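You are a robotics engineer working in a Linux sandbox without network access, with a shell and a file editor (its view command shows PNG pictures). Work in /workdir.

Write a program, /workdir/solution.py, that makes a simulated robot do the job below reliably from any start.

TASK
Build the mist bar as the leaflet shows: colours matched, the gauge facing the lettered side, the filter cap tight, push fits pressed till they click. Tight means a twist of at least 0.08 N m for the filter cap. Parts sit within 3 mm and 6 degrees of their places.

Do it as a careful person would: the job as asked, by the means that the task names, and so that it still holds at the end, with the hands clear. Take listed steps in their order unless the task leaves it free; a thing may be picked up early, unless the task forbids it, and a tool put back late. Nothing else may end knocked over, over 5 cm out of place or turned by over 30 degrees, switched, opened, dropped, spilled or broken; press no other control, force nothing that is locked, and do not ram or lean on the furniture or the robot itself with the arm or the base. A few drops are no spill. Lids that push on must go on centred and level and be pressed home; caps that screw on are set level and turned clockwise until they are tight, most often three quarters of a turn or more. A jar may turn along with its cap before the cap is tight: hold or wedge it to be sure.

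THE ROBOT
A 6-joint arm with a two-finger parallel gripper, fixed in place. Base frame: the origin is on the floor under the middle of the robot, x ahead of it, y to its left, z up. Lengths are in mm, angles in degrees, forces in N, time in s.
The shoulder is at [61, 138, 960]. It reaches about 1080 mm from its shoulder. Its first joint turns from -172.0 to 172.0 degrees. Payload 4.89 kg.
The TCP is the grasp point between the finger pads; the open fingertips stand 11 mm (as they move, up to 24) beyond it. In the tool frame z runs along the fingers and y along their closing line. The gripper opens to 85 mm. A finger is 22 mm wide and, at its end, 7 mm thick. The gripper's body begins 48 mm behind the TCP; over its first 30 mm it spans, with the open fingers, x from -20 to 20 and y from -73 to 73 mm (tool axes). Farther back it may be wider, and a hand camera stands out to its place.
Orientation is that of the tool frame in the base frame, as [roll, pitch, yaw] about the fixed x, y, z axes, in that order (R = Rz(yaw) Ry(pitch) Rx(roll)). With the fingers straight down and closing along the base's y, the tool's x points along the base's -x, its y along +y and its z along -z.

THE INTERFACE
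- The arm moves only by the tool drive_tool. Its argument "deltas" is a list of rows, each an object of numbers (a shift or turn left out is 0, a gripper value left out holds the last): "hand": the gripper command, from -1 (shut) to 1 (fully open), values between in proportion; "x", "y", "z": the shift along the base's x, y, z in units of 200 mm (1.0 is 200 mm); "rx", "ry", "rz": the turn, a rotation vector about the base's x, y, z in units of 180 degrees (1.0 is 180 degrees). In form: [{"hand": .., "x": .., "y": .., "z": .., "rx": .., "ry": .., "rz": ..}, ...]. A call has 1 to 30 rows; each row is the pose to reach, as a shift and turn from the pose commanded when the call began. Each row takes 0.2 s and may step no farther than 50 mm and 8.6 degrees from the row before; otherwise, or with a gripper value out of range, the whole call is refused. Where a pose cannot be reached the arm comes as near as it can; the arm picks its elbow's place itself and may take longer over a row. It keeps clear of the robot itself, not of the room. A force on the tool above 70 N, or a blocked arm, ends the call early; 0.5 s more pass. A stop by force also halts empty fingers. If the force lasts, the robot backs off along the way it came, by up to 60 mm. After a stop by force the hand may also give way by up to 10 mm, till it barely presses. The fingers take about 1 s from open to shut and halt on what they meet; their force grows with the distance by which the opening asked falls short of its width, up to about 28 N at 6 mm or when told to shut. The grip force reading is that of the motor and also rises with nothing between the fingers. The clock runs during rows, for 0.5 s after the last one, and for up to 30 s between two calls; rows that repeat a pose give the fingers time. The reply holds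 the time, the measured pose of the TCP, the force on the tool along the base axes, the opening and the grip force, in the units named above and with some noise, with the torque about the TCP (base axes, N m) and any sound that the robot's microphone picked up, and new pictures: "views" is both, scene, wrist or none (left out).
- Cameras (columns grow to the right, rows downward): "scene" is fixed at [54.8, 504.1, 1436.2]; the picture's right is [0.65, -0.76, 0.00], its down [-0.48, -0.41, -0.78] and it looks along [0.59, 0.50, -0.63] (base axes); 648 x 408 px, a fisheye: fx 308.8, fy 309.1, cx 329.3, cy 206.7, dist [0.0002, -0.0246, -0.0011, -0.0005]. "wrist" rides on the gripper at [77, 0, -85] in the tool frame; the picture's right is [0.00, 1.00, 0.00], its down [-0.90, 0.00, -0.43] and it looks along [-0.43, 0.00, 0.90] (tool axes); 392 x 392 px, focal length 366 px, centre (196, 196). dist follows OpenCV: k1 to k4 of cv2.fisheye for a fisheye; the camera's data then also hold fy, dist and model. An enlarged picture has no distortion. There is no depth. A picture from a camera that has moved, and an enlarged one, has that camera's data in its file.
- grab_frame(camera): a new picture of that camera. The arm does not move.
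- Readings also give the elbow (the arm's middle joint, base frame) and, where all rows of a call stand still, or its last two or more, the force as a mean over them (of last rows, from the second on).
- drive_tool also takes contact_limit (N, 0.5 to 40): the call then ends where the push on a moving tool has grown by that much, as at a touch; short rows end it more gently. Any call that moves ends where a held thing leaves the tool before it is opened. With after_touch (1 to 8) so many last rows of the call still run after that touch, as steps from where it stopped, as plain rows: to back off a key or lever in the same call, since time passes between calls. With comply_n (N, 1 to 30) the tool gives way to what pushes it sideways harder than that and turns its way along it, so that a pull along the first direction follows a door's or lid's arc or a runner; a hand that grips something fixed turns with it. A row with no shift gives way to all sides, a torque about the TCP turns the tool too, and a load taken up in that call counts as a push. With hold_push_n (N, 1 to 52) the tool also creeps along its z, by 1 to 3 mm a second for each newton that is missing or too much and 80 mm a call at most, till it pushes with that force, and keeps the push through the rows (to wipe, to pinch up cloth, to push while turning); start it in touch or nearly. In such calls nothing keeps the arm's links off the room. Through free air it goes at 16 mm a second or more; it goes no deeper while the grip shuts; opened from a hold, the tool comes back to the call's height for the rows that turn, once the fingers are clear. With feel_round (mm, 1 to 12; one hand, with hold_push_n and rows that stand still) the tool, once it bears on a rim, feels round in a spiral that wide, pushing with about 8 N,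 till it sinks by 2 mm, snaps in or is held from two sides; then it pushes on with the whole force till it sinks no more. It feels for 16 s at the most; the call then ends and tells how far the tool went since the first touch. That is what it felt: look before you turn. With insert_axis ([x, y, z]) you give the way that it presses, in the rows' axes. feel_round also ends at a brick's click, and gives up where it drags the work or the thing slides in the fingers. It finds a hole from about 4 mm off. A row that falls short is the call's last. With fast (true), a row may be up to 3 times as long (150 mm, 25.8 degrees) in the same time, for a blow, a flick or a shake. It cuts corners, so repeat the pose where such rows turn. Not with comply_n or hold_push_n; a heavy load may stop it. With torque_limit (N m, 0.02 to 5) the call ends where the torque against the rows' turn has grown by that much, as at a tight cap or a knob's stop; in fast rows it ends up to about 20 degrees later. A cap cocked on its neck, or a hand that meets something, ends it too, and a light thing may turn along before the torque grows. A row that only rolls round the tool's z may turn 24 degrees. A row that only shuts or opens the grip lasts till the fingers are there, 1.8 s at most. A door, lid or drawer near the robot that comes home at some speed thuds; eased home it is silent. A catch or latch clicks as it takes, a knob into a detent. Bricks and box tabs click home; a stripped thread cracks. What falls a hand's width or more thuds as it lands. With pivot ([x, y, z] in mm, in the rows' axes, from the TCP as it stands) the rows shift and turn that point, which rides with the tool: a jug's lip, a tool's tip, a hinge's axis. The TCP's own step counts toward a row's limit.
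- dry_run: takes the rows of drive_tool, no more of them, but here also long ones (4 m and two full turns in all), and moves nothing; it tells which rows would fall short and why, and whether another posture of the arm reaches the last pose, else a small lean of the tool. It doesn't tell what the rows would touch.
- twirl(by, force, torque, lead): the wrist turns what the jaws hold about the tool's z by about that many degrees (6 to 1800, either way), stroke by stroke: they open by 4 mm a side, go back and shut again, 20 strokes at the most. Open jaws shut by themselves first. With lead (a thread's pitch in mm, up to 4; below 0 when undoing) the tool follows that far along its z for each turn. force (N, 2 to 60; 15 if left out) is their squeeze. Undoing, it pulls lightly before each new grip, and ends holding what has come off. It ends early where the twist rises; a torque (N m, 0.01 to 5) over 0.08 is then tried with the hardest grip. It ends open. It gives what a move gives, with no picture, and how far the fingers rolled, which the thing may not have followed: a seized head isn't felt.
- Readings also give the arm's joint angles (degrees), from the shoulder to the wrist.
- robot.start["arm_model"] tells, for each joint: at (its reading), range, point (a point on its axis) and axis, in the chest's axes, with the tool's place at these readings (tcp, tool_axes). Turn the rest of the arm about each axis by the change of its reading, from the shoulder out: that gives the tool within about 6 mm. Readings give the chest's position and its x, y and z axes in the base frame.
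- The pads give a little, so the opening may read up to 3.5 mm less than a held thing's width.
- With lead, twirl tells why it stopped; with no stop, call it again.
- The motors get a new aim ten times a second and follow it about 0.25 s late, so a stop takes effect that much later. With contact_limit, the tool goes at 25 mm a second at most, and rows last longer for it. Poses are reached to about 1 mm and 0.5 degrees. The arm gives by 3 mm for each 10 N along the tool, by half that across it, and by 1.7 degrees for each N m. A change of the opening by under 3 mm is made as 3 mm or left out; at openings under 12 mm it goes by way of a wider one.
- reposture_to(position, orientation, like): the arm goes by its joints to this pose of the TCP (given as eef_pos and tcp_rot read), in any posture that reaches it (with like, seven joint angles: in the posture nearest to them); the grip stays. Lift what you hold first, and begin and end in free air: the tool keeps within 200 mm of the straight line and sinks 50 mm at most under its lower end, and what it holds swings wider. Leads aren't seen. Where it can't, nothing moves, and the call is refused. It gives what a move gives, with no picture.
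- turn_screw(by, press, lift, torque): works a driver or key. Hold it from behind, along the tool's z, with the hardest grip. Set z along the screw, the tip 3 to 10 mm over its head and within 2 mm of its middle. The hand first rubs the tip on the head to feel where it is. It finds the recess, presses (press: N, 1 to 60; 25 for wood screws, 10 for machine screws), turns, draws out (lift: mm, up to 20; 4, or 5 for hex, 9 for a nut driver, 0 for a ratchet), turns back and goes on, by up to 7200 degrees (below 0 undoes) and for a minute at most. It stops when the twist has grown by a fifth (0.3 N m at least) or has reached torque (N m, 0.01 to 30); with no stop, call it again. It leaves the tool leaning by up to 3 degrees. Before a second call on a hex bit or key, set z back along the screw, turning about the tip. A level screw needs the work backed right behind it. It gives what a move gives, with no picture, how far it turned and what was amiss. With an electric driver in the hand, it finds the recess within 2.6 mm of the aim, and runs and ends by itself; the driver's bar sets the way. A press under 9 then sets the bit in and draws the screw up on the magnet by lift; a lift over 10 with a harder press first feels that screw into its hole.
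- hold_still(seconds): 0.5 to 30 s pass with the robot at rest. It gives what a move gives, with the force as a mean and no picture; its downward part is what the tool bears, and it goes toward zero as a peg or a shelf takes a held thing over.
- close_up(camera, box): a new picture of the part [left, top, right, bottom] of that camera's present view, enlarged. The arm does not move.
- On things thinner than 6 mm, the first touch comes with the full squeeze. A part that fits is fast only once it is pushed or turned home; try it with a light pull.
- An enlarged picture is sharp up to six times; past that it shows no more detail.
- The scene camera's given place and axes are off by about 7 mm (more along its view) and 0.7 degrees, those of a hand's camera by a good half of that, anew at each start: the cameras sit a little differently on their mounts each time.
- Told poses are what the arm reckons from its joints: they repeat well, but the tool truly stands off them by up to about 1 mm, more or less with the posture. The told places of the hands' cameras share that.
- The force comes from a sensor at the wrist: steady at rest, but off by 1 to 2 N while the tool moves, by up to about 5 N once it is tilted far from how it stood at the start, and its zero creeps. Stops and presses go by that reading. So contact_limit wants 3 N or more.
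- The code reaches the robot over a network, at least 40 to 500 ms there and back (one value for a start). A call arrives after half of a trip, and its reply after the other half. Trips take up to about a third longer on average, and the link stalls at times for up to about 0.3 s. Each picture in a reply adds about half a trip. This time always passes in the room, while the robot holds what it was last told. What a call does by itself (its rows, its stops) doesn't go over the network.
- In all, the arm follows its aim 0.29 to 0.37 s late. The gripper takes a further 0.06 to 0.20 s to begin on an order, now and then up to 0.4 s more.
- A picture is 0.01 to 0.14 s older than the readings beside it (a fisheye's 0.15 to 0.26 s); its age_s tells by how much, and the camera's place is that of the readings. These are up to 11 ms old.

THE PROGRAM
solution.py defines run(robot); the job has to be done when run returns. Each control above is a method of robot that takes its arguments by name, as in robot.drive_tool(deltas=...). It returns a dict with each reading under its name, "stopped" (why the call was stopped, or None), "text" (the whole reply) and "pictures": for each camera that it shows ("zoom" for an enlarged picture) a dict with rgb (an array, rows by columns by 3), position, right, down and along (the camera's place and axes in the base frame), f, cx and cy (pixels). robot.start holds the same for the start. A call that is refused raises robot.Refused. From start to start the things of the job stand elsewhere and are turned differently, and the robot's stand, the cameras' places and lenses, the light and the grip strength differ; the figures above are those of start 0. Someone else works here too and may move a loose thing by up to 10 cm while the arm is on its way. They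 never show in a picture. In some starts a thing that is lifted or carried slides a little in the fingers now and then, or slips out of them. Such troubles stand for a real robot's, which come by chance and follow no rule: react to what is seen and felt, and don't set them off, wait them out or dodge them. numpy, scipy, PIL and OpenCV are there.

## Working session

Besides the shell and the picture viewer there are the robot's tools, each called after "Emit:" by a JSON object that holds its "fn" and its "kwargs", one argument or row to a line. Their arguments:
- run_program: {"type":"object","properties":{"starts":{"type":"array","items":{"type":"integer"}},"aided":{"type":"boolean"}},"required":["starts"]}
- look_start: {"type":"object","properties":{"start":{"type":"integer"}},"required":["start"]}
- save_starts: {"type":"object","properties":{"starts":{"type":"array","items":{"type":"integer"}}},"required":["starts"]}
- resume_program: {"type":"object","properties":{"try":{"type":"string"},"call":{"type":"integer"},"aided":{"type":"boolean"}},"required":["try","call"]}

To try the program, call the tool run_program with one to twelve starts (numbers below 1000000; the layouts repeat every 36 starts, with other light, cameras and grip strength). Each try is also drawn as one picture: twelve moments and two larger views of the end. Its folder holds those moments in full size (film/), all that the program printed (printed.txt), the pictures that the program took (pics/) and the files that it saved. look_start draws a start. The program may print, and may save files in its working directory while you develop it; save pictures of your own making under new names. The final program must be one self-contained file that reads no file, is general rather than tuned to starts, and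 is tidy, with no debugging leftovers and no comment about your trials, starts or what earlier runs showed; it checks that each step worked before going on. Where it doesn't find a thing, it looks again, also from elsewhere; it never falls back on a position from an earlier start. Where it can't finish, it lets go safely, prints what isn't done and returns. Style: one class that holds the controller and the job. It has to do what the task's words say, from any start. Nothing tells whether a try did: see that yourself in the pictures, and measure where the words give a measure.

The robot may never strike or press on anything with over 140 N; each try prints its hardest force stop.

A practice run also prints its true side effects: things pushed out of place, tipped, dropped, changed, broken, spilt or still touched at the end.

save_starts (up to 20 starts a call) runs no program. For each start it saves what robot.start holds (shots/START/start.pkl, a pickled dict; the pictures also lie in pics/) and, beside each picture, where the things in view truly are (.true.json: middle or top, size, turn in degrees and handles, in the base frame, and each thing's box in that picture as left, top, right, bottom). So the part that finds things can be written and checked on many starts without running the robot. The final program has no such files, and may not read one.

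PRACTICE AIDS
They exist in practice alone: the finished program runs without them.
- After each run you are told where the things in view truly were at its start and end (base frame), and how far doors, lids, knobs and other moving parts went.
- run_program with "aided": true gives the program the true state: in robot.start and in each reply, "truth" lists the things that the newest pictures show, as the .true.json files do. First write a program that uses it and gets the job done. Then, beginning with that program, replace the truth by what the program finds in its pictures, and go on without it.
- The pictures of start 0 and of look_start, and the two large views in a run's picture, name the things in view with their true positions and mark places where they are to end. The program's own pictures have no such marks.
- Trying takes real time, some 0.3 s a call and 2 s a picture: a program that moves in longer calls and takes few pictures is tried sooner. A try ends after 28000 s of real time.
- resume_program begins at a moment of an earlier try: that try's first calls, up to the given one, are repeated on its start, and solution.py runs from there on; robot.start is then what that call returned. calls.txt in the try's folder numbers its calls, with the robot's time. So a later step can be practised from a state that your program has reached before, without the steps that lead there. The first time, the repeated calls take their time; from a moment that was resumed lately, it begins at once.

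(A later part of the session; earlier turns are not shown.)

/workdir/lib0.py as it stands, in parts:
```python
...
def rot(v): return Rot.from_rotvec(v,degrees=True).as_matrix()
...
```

Emit:
{"fn": "run_program", "kwargs": {
  "starts": [0,41,60,66],
  "aided": true
}}

```text
start 0: the program ran to its end; ended at 106 s after 78 calls; force stops 0; side effects: none; picture: runs/006_start0/film.png
truly, at the start (base frame, mm): mist bar manifold middle [592.0, 446.0, 760.0], turned -43.0 degrees; filter cartridge middle [194.0, 571.0, 728.0], turned -41.0 degrees; riser pipe middle [790.0, 276.0, 739.0], turned -54.0 degrees; mist nozzle middle [593.0, 320.0, 741.0], turned -97.0 degrees; riser pipe middle [779.0, 235.0, 763.0], turned -43.0 degrees; mist nozzle middle [916.0, 184.0, 729.0], turned -88.0 degrees; riser pipe middle [822.0, 194.0, 769.0], turned -43.0 degrees; mist nozzle middle [656.0, 141.0, 730.0], turned 119.0 degrees; filter cap middle [261.0, 532.0, 742.0], turned 116.0 degrees; valve wheel middle [456.0, 342.0, 738.0], turned 133.0 degrees; pressure gauge middle [302.0, 601.0, 741.0], turned 122.0 degrees
truly, at the end (base frame, mm): mist bar manifold middle [592.0, 446.0, 760.0], turned -43.0 degrees; filter cartridge middle [194.0, 571.0, 728.0], turned -41.0 degrees; riser pipe middle [790.0, 276.0, 739.0], turned -54.0 degrees; mist nozzle middle [593.0, 320.0, 741.0], turned -97.0 degrees; riser pipe middle [779.0, 235.0, 763.0], turned -43.0 degrees; mist nozzle middle [916.0, 184.0, 729.0], turned -88.0 degrees; riser pipe middle [822.0, 194.0, 769.0], turned -43.0 degrees; filter cap middle [261.0, 532.0, 742.0], turned 116.0 degrees; pressure gauge middle [302.0, 601.0, 741.0], turned 122.0 degrees; mist bar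 board middle [603.0, 450.0, 732.0], turned -43.0 degrees
real 130.7870807647705 1798269334.742809

start 41: the program ran to its end; ended at 112 s after 78 calls; force stops 0; side effects: none; picture: runs/006_start41/film.png
truly, at the start (base frame, mm): mist bar manifold middle [595.0, 453.0, 760.0], turned -56.0 degrees; filter cartridge middle [457.0, 672.0, 754.0], turned -42.0 degrees; riser pipe middle [758.0, 228.0, 739.0], turned -128.0 degrees; mist nozzle middle [697.0, 143.0, 729.0], turned -117.0 degrees; riser pipe middle [809.0, 245.0, 763.0], turned -45.0 degrees; mist nozzle middle [746.0, 143.0, 742.0], turned -88.0 degrees; riser pipe middle [851.0, 202.0, 769.0], turned -45.0 degrees; mist nozzle middle [816.0, 493.0, 741.0], turned -169.0 degrees; filter cap middle [343.0, 646.0, 747.0], turned 145.0 degrees; valve wheel middle [748.0, 486.0, 743.0], turned -137.0 degrees; pressure gauge middle [483.0, 381.0, 737.0], turned 19.0 degrees; mist bar board middle [640.0, 465.0, 732.0], turned -45.0 degrees
truly, at the end (base frame, mm): mist bar manifold middle [595.0, 453.0, 760.0], turned -56.0 degrees; filter cartridge middle [457.0, 672.0, 754.0], turned -42.0 degrees; riser pipe middle [758.0, 228.0, 739.0], turned -128.0 degrees; mist nozzle middle [697.0, 143.0, 729.0], turned -117.0 degrees; riser pipe middle [809.0, 245.0, 763.0], turned -45.0 degrees; mist nozzle middle [746.0, 143.0, 742.0], turned -88.0 degrees; riser pipe middle [851.0, 202.0, 769.0], turned -45.0 degrees; mist nozzle middle [816.0, 493.0, 741.0], turned -169.0 degrees; filter cap middle [343.0, 646.0, 747.0], turned 145.0 degrees; valve wheel middle [748.0, 486.0, 743.0], turned -137.0 degrees; pressure gauge middle [483.0, 381.0, 737.0], turned 19.0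 degrees; mist bar board middle [640.0, 465.0, 732.0], turned -45.0 degrees
real 134.8131721019745 1798269333.551825

start 60: the program ran to its end; ended at 104 s after 75 calls; force stops 0; side effects: none; picture: runs/006_start60/film.png
truly, at the start (base frame, mm): mist bar manifold middle [626.0, 488.0, 760.0], turned -31.0 degrees; filter cartridge middle [517.0, 442.0, 754.0], turned -151.0 degrees; riser pipe middle [783.0, 279.0, 739.0], turned -143.0 degrees; riser pipe middle [844.0, 278.0, 763.0], turned -45.0 degrees; mist nozzle middle [595.0, 327.0, 729.0], turned -161.0 degrees; riser pipe middle [886.0, 235.0, 769.0], turned -45.0 degrees; mist nozzle middle [489.0, 424.0, 729.0], turned 45.0 degrees; filter cap middle [288.0, 620.0, 738.0], turned 145.0 degrees; valve wheel middle [926.0, 429.0, 743.0], turned 143.0 degrees; pressure gauge middle [641.0, 672.0, 741.0], turned 52.0 degrees
truly, at the end (base frame, mm): mist bar manifold middle [626.0, 488.0, 760.0], turned -31.0 degrees; filter cartridge middle [517.0, 442.0, 754.0], turned -151.0 degrees; riser pipe middle [783.0, 279.0, 739.0], turned -143.0 degrees; mist nozzle middle [932.0, 176.0, 729.0], turned 52.0 degrees; riser pipe middle [844.0, 278.0, 763.0], turned -45.0 degrees; mist nozzle middle [595.0, 327.0, 729.0], turned -161.0 degrees; riser pipe middle [886.0, 235.0, 769.0], turned -45.0 degrees; mist nozzle middle [489.0, 424.0, 729.0], turned 45.0 degrees; filter cap middle [288.0, 620.0, 738.0], turned 145.0 degrees; valve wheel middle [926.0, 429.0, 743.0], turned 143.0 degrees; pressure gauge middle [641.0, 672.0, 741.0], turned 52.0 degrees; mist bar board middle [674.0, 497.0, 732.0], turned -45.0 degrees
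skip 0 25
real 128.3249535560608 1798269333.6208768

start 66: the program ran to its end; ended at 92 s after 72 calls; force stops 0; side effects: none; picture: runs/006_start66/film.png
truly, at the start (base frame, mm): mist bar manifold middle [666.0, 572.0, 760.0], turned 20.0 degrees; filter cartridge middle [450.0, 512.0, 754.0], turned -1.0 degrees; mist nozzle middle [409.0, 487.0, 729.0], turned 1.0 degrees; riser pipe middle [815.0, 306.0, 769.0], turned -45.0 degrees; filter cap middle [518.0, 729.0, 747.0], turned -29.0 degrees; valve wheel middle [536.0, 393.0, 736.0], turned 143.0 degrees; pressure gauge middle [417.0, 603.0, 741.0], turned -104.0 degrees
truly, at the end (base frame, mm): mist bar manifold middle [666.0, 572.0, 760.0], turned 20.0 degrees; filter cartridge middle [450.0, 512.0, 754.0], turned -1.0 degrees; riser pipe middle [768.0, 304.0, 739.0], turned 109.0 degrees; riser pipe middle [773.0, 349.0, 763.0], turned -45.0 degrees; riser pipe middle [815.0, 306.0, 769.0], turned -45.0 degrees; mist nozzle middle [730.0, 166.0, 729.0], turned 10.0 degrees; filter cap middle [518.0, 729.0, 747.0], turned -29.0 degrees; valve wheel middle [536.0, 393.0, 736.0], turned 143.0 degrees; pressure gauge middle [417.0, 603.0, 741.0], turned -104.0 degrees
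skip 0 25
skip 150 -10
real 120.61443591117859 1798269330.045909
```

```bash
cd /workdir; tail -n 5 runs/00[6-9]*/printed.txt | cut -c1-300; ls runs/*/*.pkl
```

```text
==> runs/006_start0/printed.txt <==
real 130.7870807647705 1798269334.742809

==> runs/006_start41/printed.txt <==
real 134.8131721019745 1798269333.551825

==> runs/006_start60/printed.txt <==
skip 0 25
real 128.3249535560608 1798269333.6208768

==> runs/006_start66/printed.txt <==
skip 0 25
skip 150 -10
real 120.61443591117859 1798269330.045909
runs/006_start0/shots.pkl
runs/006_start41/shots.pkl
runs/006_start60/shots.pkl
runs/006_start66/shots.pkl
```

```bash
cd /workdir
cat > vw.py <<'E'
import cv2,numpy as np,pickle
def load(run): return pickle.load(open(f'runs/{run}/shots.pkl','rb'))
def grid(ims,out='tmp/a.png',cols=4,size=None,labels=None):
    o=[]
    for k,im in enumerate(ims):
        if im.ndim==2: im=np.dstack([im]*3)
        im=np.ascontiguousarray(np.clip(im,0,255).astype(np.uint8)[...,::-1])
        if size: im=cv2.resize(im,(size,int(size*im.shape[0]/im.shape[1])),interpolation=cv2.INTER_AREA if size<im.shape[1] else cv2.INTER_CUBIC)
        if labels: cv2.putText(im,str(labels[k]),(4,14),0,.45,(0,255,255),1)
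        o.append(im)
    h=max(i.shape[0] for i in o);w=max(i.shape[1] for i in o)
    o=[cv2.copyMakeBorder(i,0,h-i.shape[0],0,w-i.shape[1],0) for i in o]
    while len(o)%cols: o.append(o[0]*0)
    cv2.imwrite(out,np.vstack([np.hstack(o[i:i+cols]) for i in range(0,len(o),cols)]))
E
python3 - <<'E'
from vw import *
ims=[]
for s in (0,41,60,66):
    S=load(f'006_start{s}')
    ims+=[p['rgb'] for p in S if p['tag']=='over'][::-1]+[[p['rgb'] for p in S if p['tag']=='calz'][1]]
    print(S[0]['f'],S[0]['R'].T@(S[0]['position']-S[0]['tcp']),S[0]['R'].T@S[0]['along'],S[0]['R'].T@S[0]['right'])
grid(ims,cols=4,size=360)
E
```

```text
366.2 [ 7.71835925e+01  7.15945063e-02 -8.44740074e+01] [-4.30571191e-01 -9.48458415e-05  9.02503435e-01] [8.82396684e-04 9.99998429e-01 4.03212076e-04]
366.2 [ 76.9018695    0.1715206  -84.49830204] [-4.30980325e-01 -1.92284414e-04  9.02365520e-01] [9.71158138e-04 9.99961881e-01 6.65669423e-04]
366.2 [ 76.83754897   0.29075551 -84.74713287] [-4.28994881e-01  7.82989365e-04  9.03257726e-01] [ 2.79095381e-04  1.00002135e+00 -6.17404726e-04]
366.2 [ 7.69998094e+01 -6.02135433e-02 -8.48551456e+01] [-4.30623653e-01  3.64662841e-04  9.02538418e-01] [1.33086549e-03 9.99964682e-01 2.90671502e-04]
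```

View /workdir/tmp/a.png

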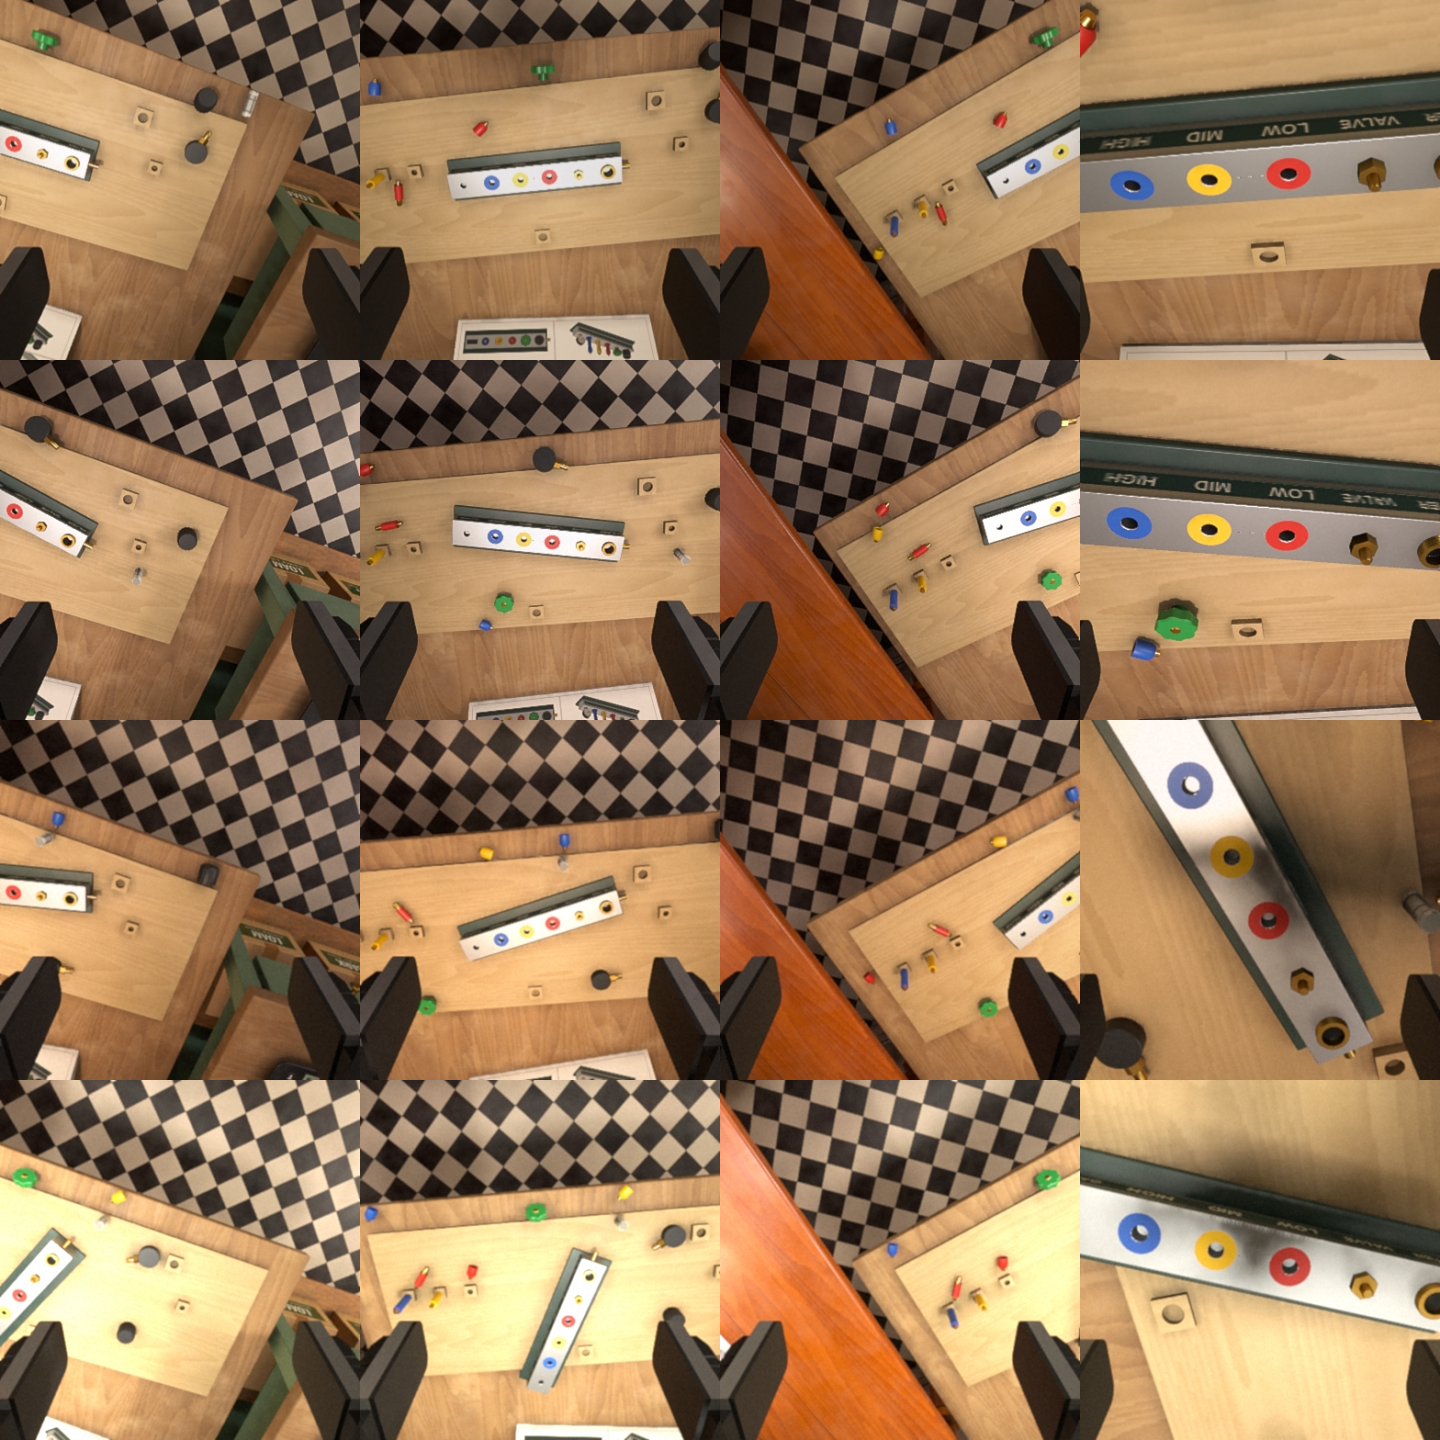

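```bash
cd /workdir; cat > cal0.py <<'E'
from vw import *
from lib0 import *
from scipy.optimize import least_squares
from scipy.ndimage import map_coordinates
def camof(pic,c):
    A=np.c_[pic['right'],pic['down'],pic['along']]
    U,_,V=np.linalg.svd(A);A=U@V
    return pic['position']+A@c[:3],A@rot(c[3:6])
def pr(pic,c,P):
    o,A=camof(pic,c); d=(P-o)@A; f=pic['f']*(1+(c[6] if len(c)>6 else 0))
    return d[...,:2]/d[...,2:]*f+[pic['cx'],pic['cy']]
def man(x):
    return np.array(x[:3]),rot([0,0,x[3]])
def ringpts(x,k,n=48):
    o,R=man(x);t=np.linspace(0,2*np.pi,n,endpoint=False)
    return o+np.c_[x[4]*(k-.5)+x[5]*np.cos(t),x[5]*np.sin(t),0*t]@R.T
def calib(S,verbose=True,freef=False):
    m=[t for t in S[0]['all'] if 'manifold' in t['name']][0]
    P=[p for p in S if p['tag'] in('calz',)]
    x=np.r_[m['centre'][:2],774,m['yaw'],46,13.5,np.zeros(7)]
    # init from blobs
    obs=[]
    for p in P:
        f=np.log(cv2.GaussianBlur(p['rgb'].astype(np.float32),(0,0),1)+10)
        for k,mk in enumerate([f[...,0]-f[...,1]>.7,(f[...,1]-f[...,2]>.75)&(f[...,0]-f[...,1]<.45),f[...,2]-f[...,0]>.25]):
            g=pr(p,x[6:],ringpts(x,k)).mean(0)
            cs,_=cv2.findContours(mk.astype(np.uint8),cv2.RETR_EXTERNAL,cv2.CHAIN_APPROX_NONE)
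            cs=[c for c in cs if 800<cv2.contourArea(c)<2600]
            if cs:
                e=min((np.array(cv2.fitEllipse(c)[0])+.5 for c in cs),key=lambda e:np.linalg.norm(e-g))
                if np.linalg.norm(e-g)<30: obs.append((p,k,e))
    x=least_squares(lambda x:np.r_[np.concatenate([pr(p,x[6:],ringpts(x,k)).mean(0)-e for p,k,e in obs]),x[5]-13.5,x[6:9]/4,x[9:12]/.4,x[12]*1e4],x,loss='soft_l1').x
    for it in range(3):
        obs=[]
        for p in P:
            f=p['rgb'].astype(np.float32)
            for k in range(3):
                uv=pr(p,x[6:],ringpts(x,k)); t=np.roll(uv,-1,0)-np.roll(uv,1,0); n=np.c_[t[:,1],-t[:,0]];n/=np.linalg.norm(n,axis=1)[:,None]
                s=np.arange(-5,5.01,.25); q=uv[:,None]+n[:,None]*s[:,None]-.5
                pf=np.stack([map_coordinates(f[...,c],[q[...,1],q[...,0]],order=3,mode='nearest') for c in range(3)],-1)
                g=np.linalg.norm(pf[:,4:]-pf[:,:-4],axis=2); w=np.maximum(g-.6*g.max(1,keepdims=True),0)
                d=(w*s[2:-2]).sum(1)/(w.sum(1)+1e-9)
                obs.append((p,k,uv+n*d[:,None],n))
        def res(x): return np.r_[np.concatenate([((pr(p,x[6:],ringpts(x,k))-e)*n).sum(1) for p,k,e,n in obs]),x[6:9]/4,x[9:12]/.4,x[12]*(1 if freef else 1e5)]
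        r=least_squares(res,x,loss='cauchy',f_scale=.5,x_scale='jac');x=r.x
    if verbose:
        print(m['centre'],m['yaw'],x.round(3))
        print('  per-view mean resid px',np.round([np.median(np.abs(v)) for v in r.fun[:-7].reshape(len(P),-1)],2))
    return x
if __name__=='__main__':
    for s in (0,41,60,66):
        S=load(f'006_start{s}'); calib(S,freef=True); x=calib(S); pickle.dump(x,open(f'tmp/cal{s}.pkl','wb'))
E
python3 cal0.py
```

```text
[592.0, 446.0, 760.0] -43.0 [ 5.96209e+02  4.42289e+02  7.70537e+02 -4.28630e+01  5.02960e+01
  1.38320e+01  1.05900e+00 -1.45000e+00  8.75300e+00 -3.00000e-01
  9.00000e-03 -7.81000e-01 -5.00000e-03]
  per-view mean resid px [0.15 0.32 0.16 0.11 0.11 0.11 0.15 0.22 0.11 0.09]
[592.0, 446.0, 760.0] -43.0 [ 5.96185e+02  4.42314e+02  7.70522e+02 -4.28530e+01  5.00110e+01
  1.37530e+01  1.04800e+00 -1.44700e+00  8.92800e+00 -2.99000e-01
  9.00000e-03 -7.90000e-01 -0.00000e+00]
  per-view mean resid px [0.16 0.33 0.15 0.12 0.11 0.12 0.14 0.21 0.1  0.09]
[595.0, 453.0, 760.0] -56.0 [ 5.97521e+02  4.48323e+02  7.70308e+02 -5.63540e+01  5.02530e+01
  1.38670e+01  2.63100e+00 -8.47000e-01  1.10000e-02 -2.68000e-01
 -1.72000e-01  3.28000e-01 -5.00000e-03]
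  per-view mean resid px [0.26 0.14 0.26 0.17 0.14 0.13 0.18 0.14 0.1  0.11]
[595.0, 453.0, 760.0] -56.0 [ 5.97508e+02  4.48353e+02  7.70300e+02 -5.63420e+01  4.99690e+01
  1.37880e+01  2.62800e+00 -8.61000e-01  1.17000e-01 -2.68000e-01
 -1.73000e-01  3.16000e-01 -0.00000e+00]
  per-view mean resid px [0.27 0.15 0.26 0.18 0.14 0.12 0.19 0.14 0.1  0.11]
[626.0, 488.0, 760.0] -31.0 [ 6.30696e+02  4.85625e+02  7.70641e+02 -3.04110e+01  5.01660e+01
  1.37040e+01  7.71000e-01 -3.09000e-01 -3.48400e+00 -1.40000e-01
  4.41000e-01 -4.41000e-01 -7.00000e-03]
  per-view mean resid px [0.25 0.1  0.2  0.37 0.1  0.12 0.24 0.25 0.08]
[626.0, 488.0, 760.0] -31.0 [ 6.30664e+02  4.85647e+02  7.70632e+02 -3.03970e+01  4.98170e+01
  1.36090e+01  7.80000e-01 -3.21000e-01 -3.39000e+00 -1.41000e-01
  4.36000e-01 -4.54000e-01 -0.00000e+00]
  per-view mean resid px [0.26 0.09 0.2  0.4  0.1  0.11 0.23 0.23 0.08]
[666.0, 572.0, 760.0] 20.0 [ 6.71204e+02  5.73281e+02  7.70650e+02  2.08950e+01  4.85270e+01
  1.32170e+01  1.42000e-01 -1.17600e+00 -4.74100e+00  2.58000e-01
 -1.16000e-01 -5.95000e-01  2.70000e-02]
  per-view mean resid px [0.23 0.12 0.37 0.13 0.32 0.26 0.25 0.11]
[666.0, 572.0, 760.0] 20.0 [ 6.71333e+02  5.73321e+02  7.70622e+02  2.09660e+01  4.98640e+01
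  1.35790e+01  8.10000e-02 -1.11600e+00 -4.66500e+00  2.83000e-01
 -1.06000e-01 -6.65000e-01  0.00000e+00]
  per-view mean resid px [0.32 0.13 0.37 0.11 0.29 0.29 0.23 0.1 ]
```

```bash
cd /workdir
python3 - <<'E'
from vw import *
ims=[];L=[]
for s in (0,41,60,66):
    S=load(f'006_start{s}')
    for i,p in enumerate(S):
        if any(k in p['tag'] for k in ('cap','wheel','gauge')): ims.append(p['rgb']);L.append(f'{s}:{i}')
grid(ims,cols=6,size=260,labels=L)
E
```

```text
(no output)
```

View /workdir/tmp/a.png

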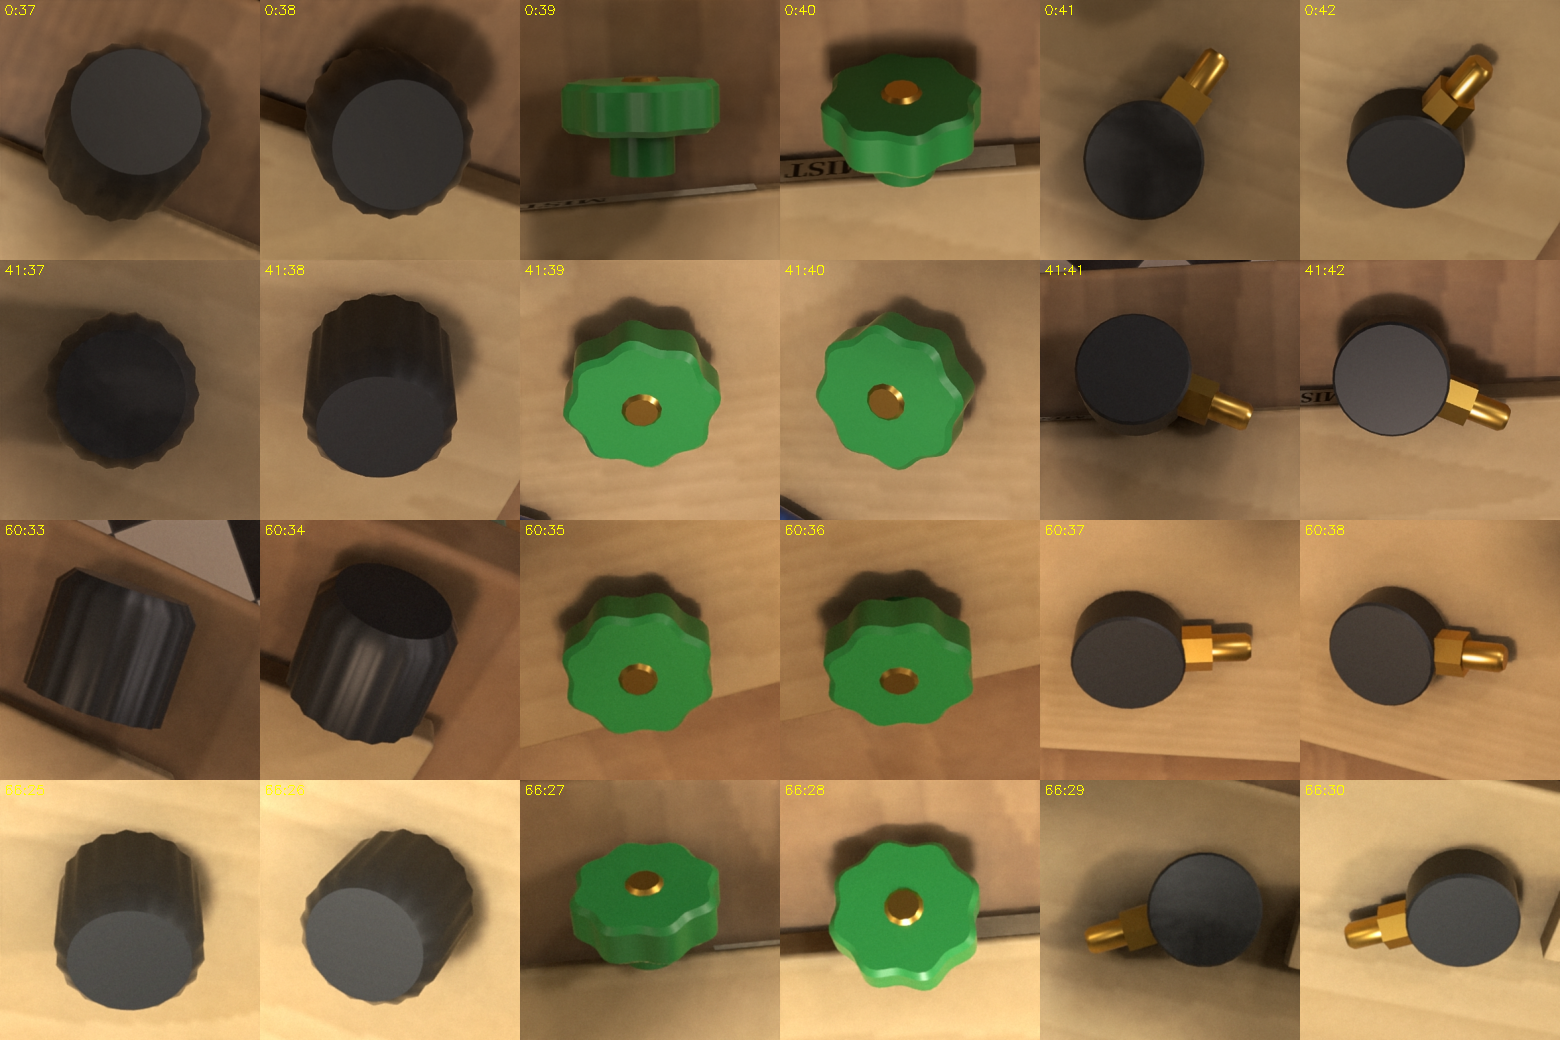

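```bash
cd /workdir; python3 - <<'E'
from vw import *
ims=[];L=[]
for s in (0,41,60,66):
    S=load(f'006_start{s}')
    P=[(i,p) for i,p in enumerate(S) if any(k in p['tag'] for k in ('cartr','nozzle','riser'))]
    sel=[P[i] for i in np.linspace(0,len(P)-1,8).round().astype(int)]
    for i,p in sel: ims.append(p['rgb']);L.append(f'{s}:{i}')
    for i,p in sel:
        f=np.log(cv2.GaussianBlur(p['rgb'].astype(np.float32),(0,0),1.2)+10)
        ims.append(np.dstack([100+150*(f[...,0]-f[...,1]),60+130*(f[...,1]-f[...,2]),0*f[...,0]]));L.append('')
grid(ims,cols=8,size=170,labels=L)
E
```

```text
(no output)
```

View /workdir/tmp/a.png

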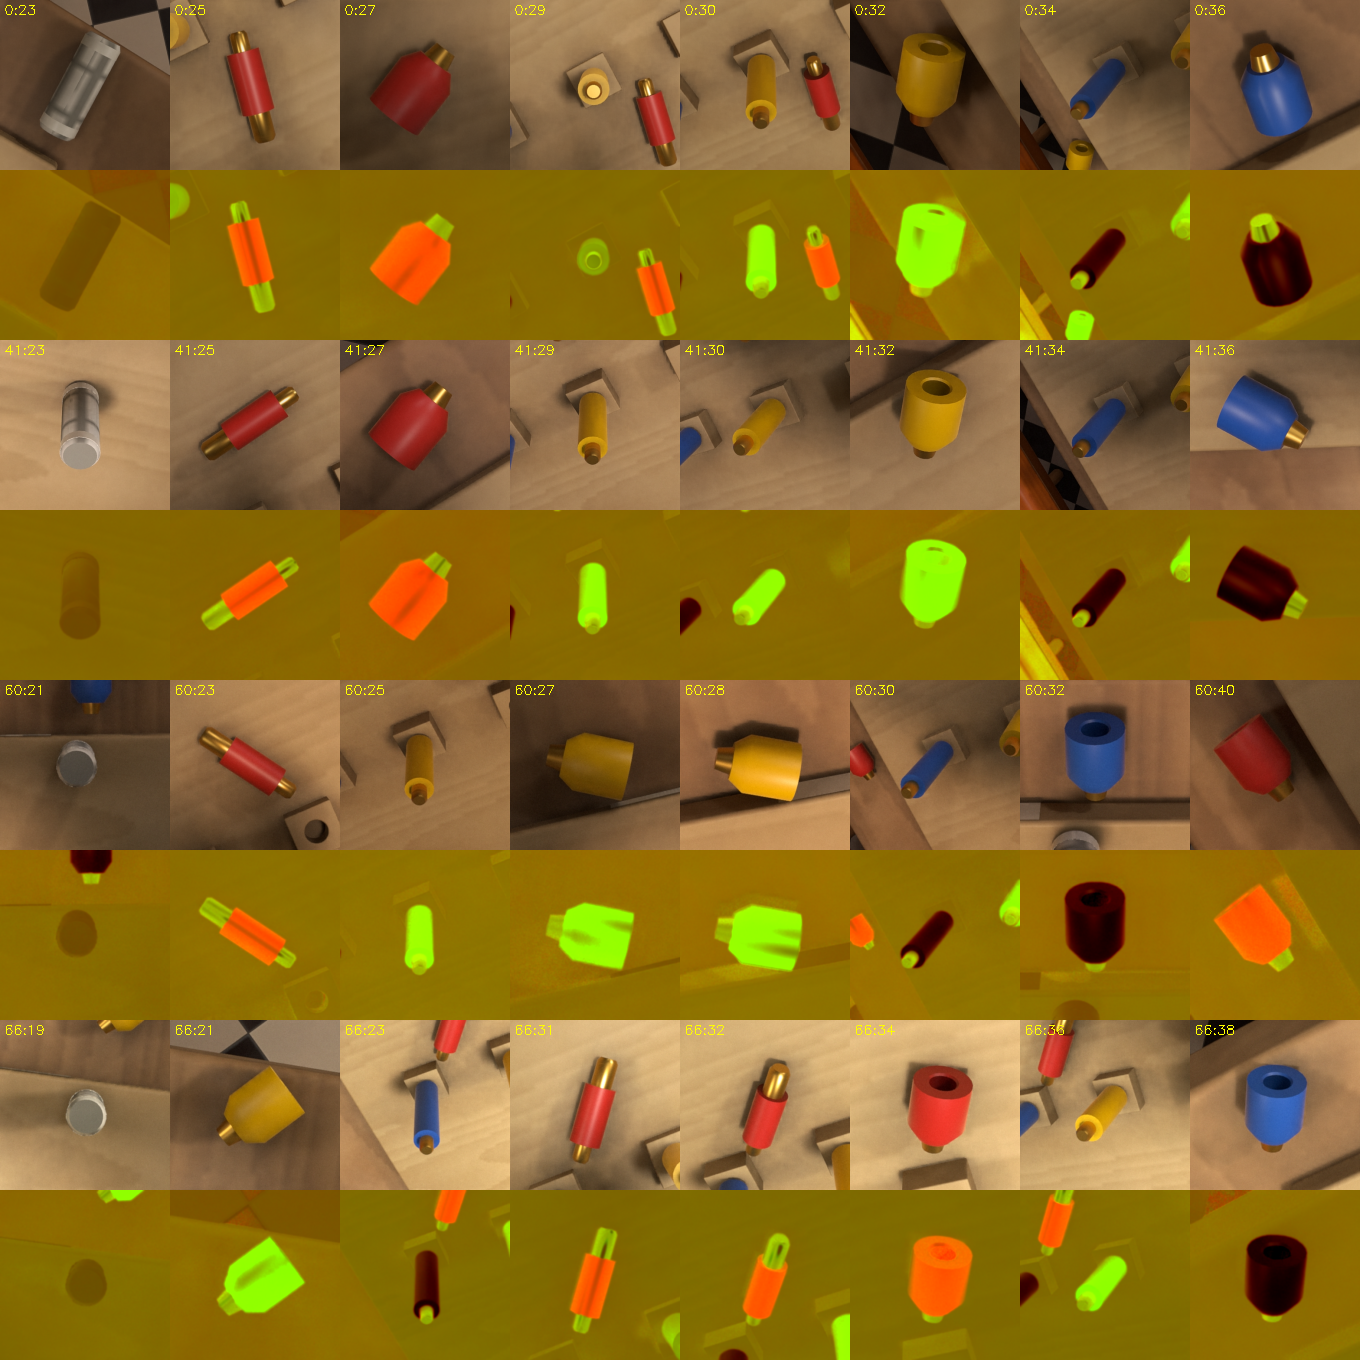

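```bash
cd /workdir
python3 - <<'E'
from vw import *
from cal0 import *
import json
# chroma stats of wood in several starts
for s in (0,41,60,66):
    S=load(f'006_start{s}'); x=pickle.load(open(f'tmp/cal{s}.pkl','rb'))
    out=[]
    for p in S:
        if p['tag'] not in('over',) and 'cartr' not in p['tag'] and 'gauge' not in p['tag'] and 'cap' not in p['tag']: continue
        f=np.log(cv2.GaussianBlur(p['rgb'].astype(np.float32),(0,0),1.2)+10); a=f[...,0]-f[...,1]; b=f[...,1]-f[...,2]
        if p['tag']=='over':
            B=[t for t in S[0]['all'] if 'manifold' in t['name']][0]['centre']
            o=[]
            for nm,P in (('board',np.array(B)+[-60,-60,-28]),('table',np.array(B)+[170,170,-40])):
                u,v=pr(p,x[6:],P).astype(int)
                if 10<u<380 and 10<v<380: o.append(f"{nm} {np.median(a[v-5:v+5,u-5:u+5]):.2f},{np.median(b[v-5:v+5,u-5:u+5]):.2f} L{np.median(p['rgb'][v-5:v+5,u-5:u+5,1]):.0f}")
            o.append(f"finger {np.median(a[330:350,10:30]):.2f},{np.median(b[330:350,10:30]):.2f} L{np.median(p['rgb'][330:350,10:30,1]):.0f}")
            out.append(' '.join(o))
        else:
            out.append(f"{p['tag'][-6:]} bg {np.median(a[:40]):.2f},{np.median(b[:40]):.2f} L{np.median(p['rgb'][:40,:,1]):.0f} fg {np.median(a[170:220,170:220]):.2f},{np.median(b[170:220,170:220]):.2f} L{np.median(p['rgb'][170:220,170:220,1]):.0f}")
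    print(s,*out,sep='\n  ')
E
```

```text
0
  board 0.20,0.32 L162 finger 0.19,0.19 L25
  board 0.20,0.31 L166 table 0.27,0.36 L134 finger 0.17,0.18 L24
  board 0.20,0.32 L181 finger 0.15,0.16 L24
  tridge bg 0.20,0.19 L65 fg 0.08,0.13 L105
  tridge bg 0.32,0.38 L59 fg 0.07,0.11 L141
  er cap bg 0.30,0.33 L88 fg 0.07,0.07 L52
  er cap bg 0.30,0.33 L87 fg 0.06,0.05 L49
   gauge bg 0.23,0.36 L86 fg 0.08,0.08 L32
   gauge bg 0.21,0.35 L127 fg 0.07,0.06 L45
41
  board 0.22,0.30 L178 finger 0.18,0.15 L29
  board 0.21,0.28 L162 table 0.29,0.36 L135 finger 0.14,0.11 L31
  board 0.22,0.31 L160 finger 0.14,0.11 L25
  tridge bg 0.22,0.33 L149 fg 0.11,0.13 L114
  tridge bg 0.22,0.32 L143 fg 0.10,0.11 L138
  er cap bg 0.22,0.30 L96 fg 0.08,0.04 L35
  er cap bg 0.22,0.32 L134 fg 0.08,0.03 L47
   gauge bg 0.30,0.30 L75 fg 0.06,0.01 L34
   gauge bg 0.31,0.32 L102 fg 0.09,0.04 L78
60
  board 0.24,0.37 L187 finger 0.23,0.24 L35
  board 0.25,0.36 L186 table 0.35,0.45 L140 finger 0.20,0.17 L36
  board 0.26,0.38 L178 finger 0.16,0.11 L29
  tridge bg 0.32,0.36 L49 fg 0.09,0.13 L69
  tridge bg 0.35,0.36 L93 fg 0.12,0.10 L105
  er cap bg 0.19,0.17 L90 fg 0.09,0.06 L42
  er cap bg 0.35,0.38 L83 fg 0.11,0.09 L48
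   gauge bg 0.27,0.40 L142 fg 0.13,0.12 L54
   gauge bg 0.26,0.40 L151 fg 0.15,0.13 L62
66
  finger 0.16,0.20 L54
  board 0.04,0.20 L155 table 0.22,0.37 L201 finger 0.11,0.15 L57
  board 0.02,0.23 L162 finger 0.14,0.19 L44
  tridge bg 0.27,0.35 L90 fg 0.07,0.16 L117
  tridge bg 0.26,0.32 L136 fg 0.12,0.21 L121
  er cap bg 0.17,0.34 L203 fg 0.05,0.09 L59
  er cap bg 0.16,0.33 L216 fg 0.03,0.06 L94
   gauge bg 0.22,0.38 L110 fg 0.03,0.07 L56
   gauge bg 0.18,0.35 L182 fg 0.03,0.06 L76
```

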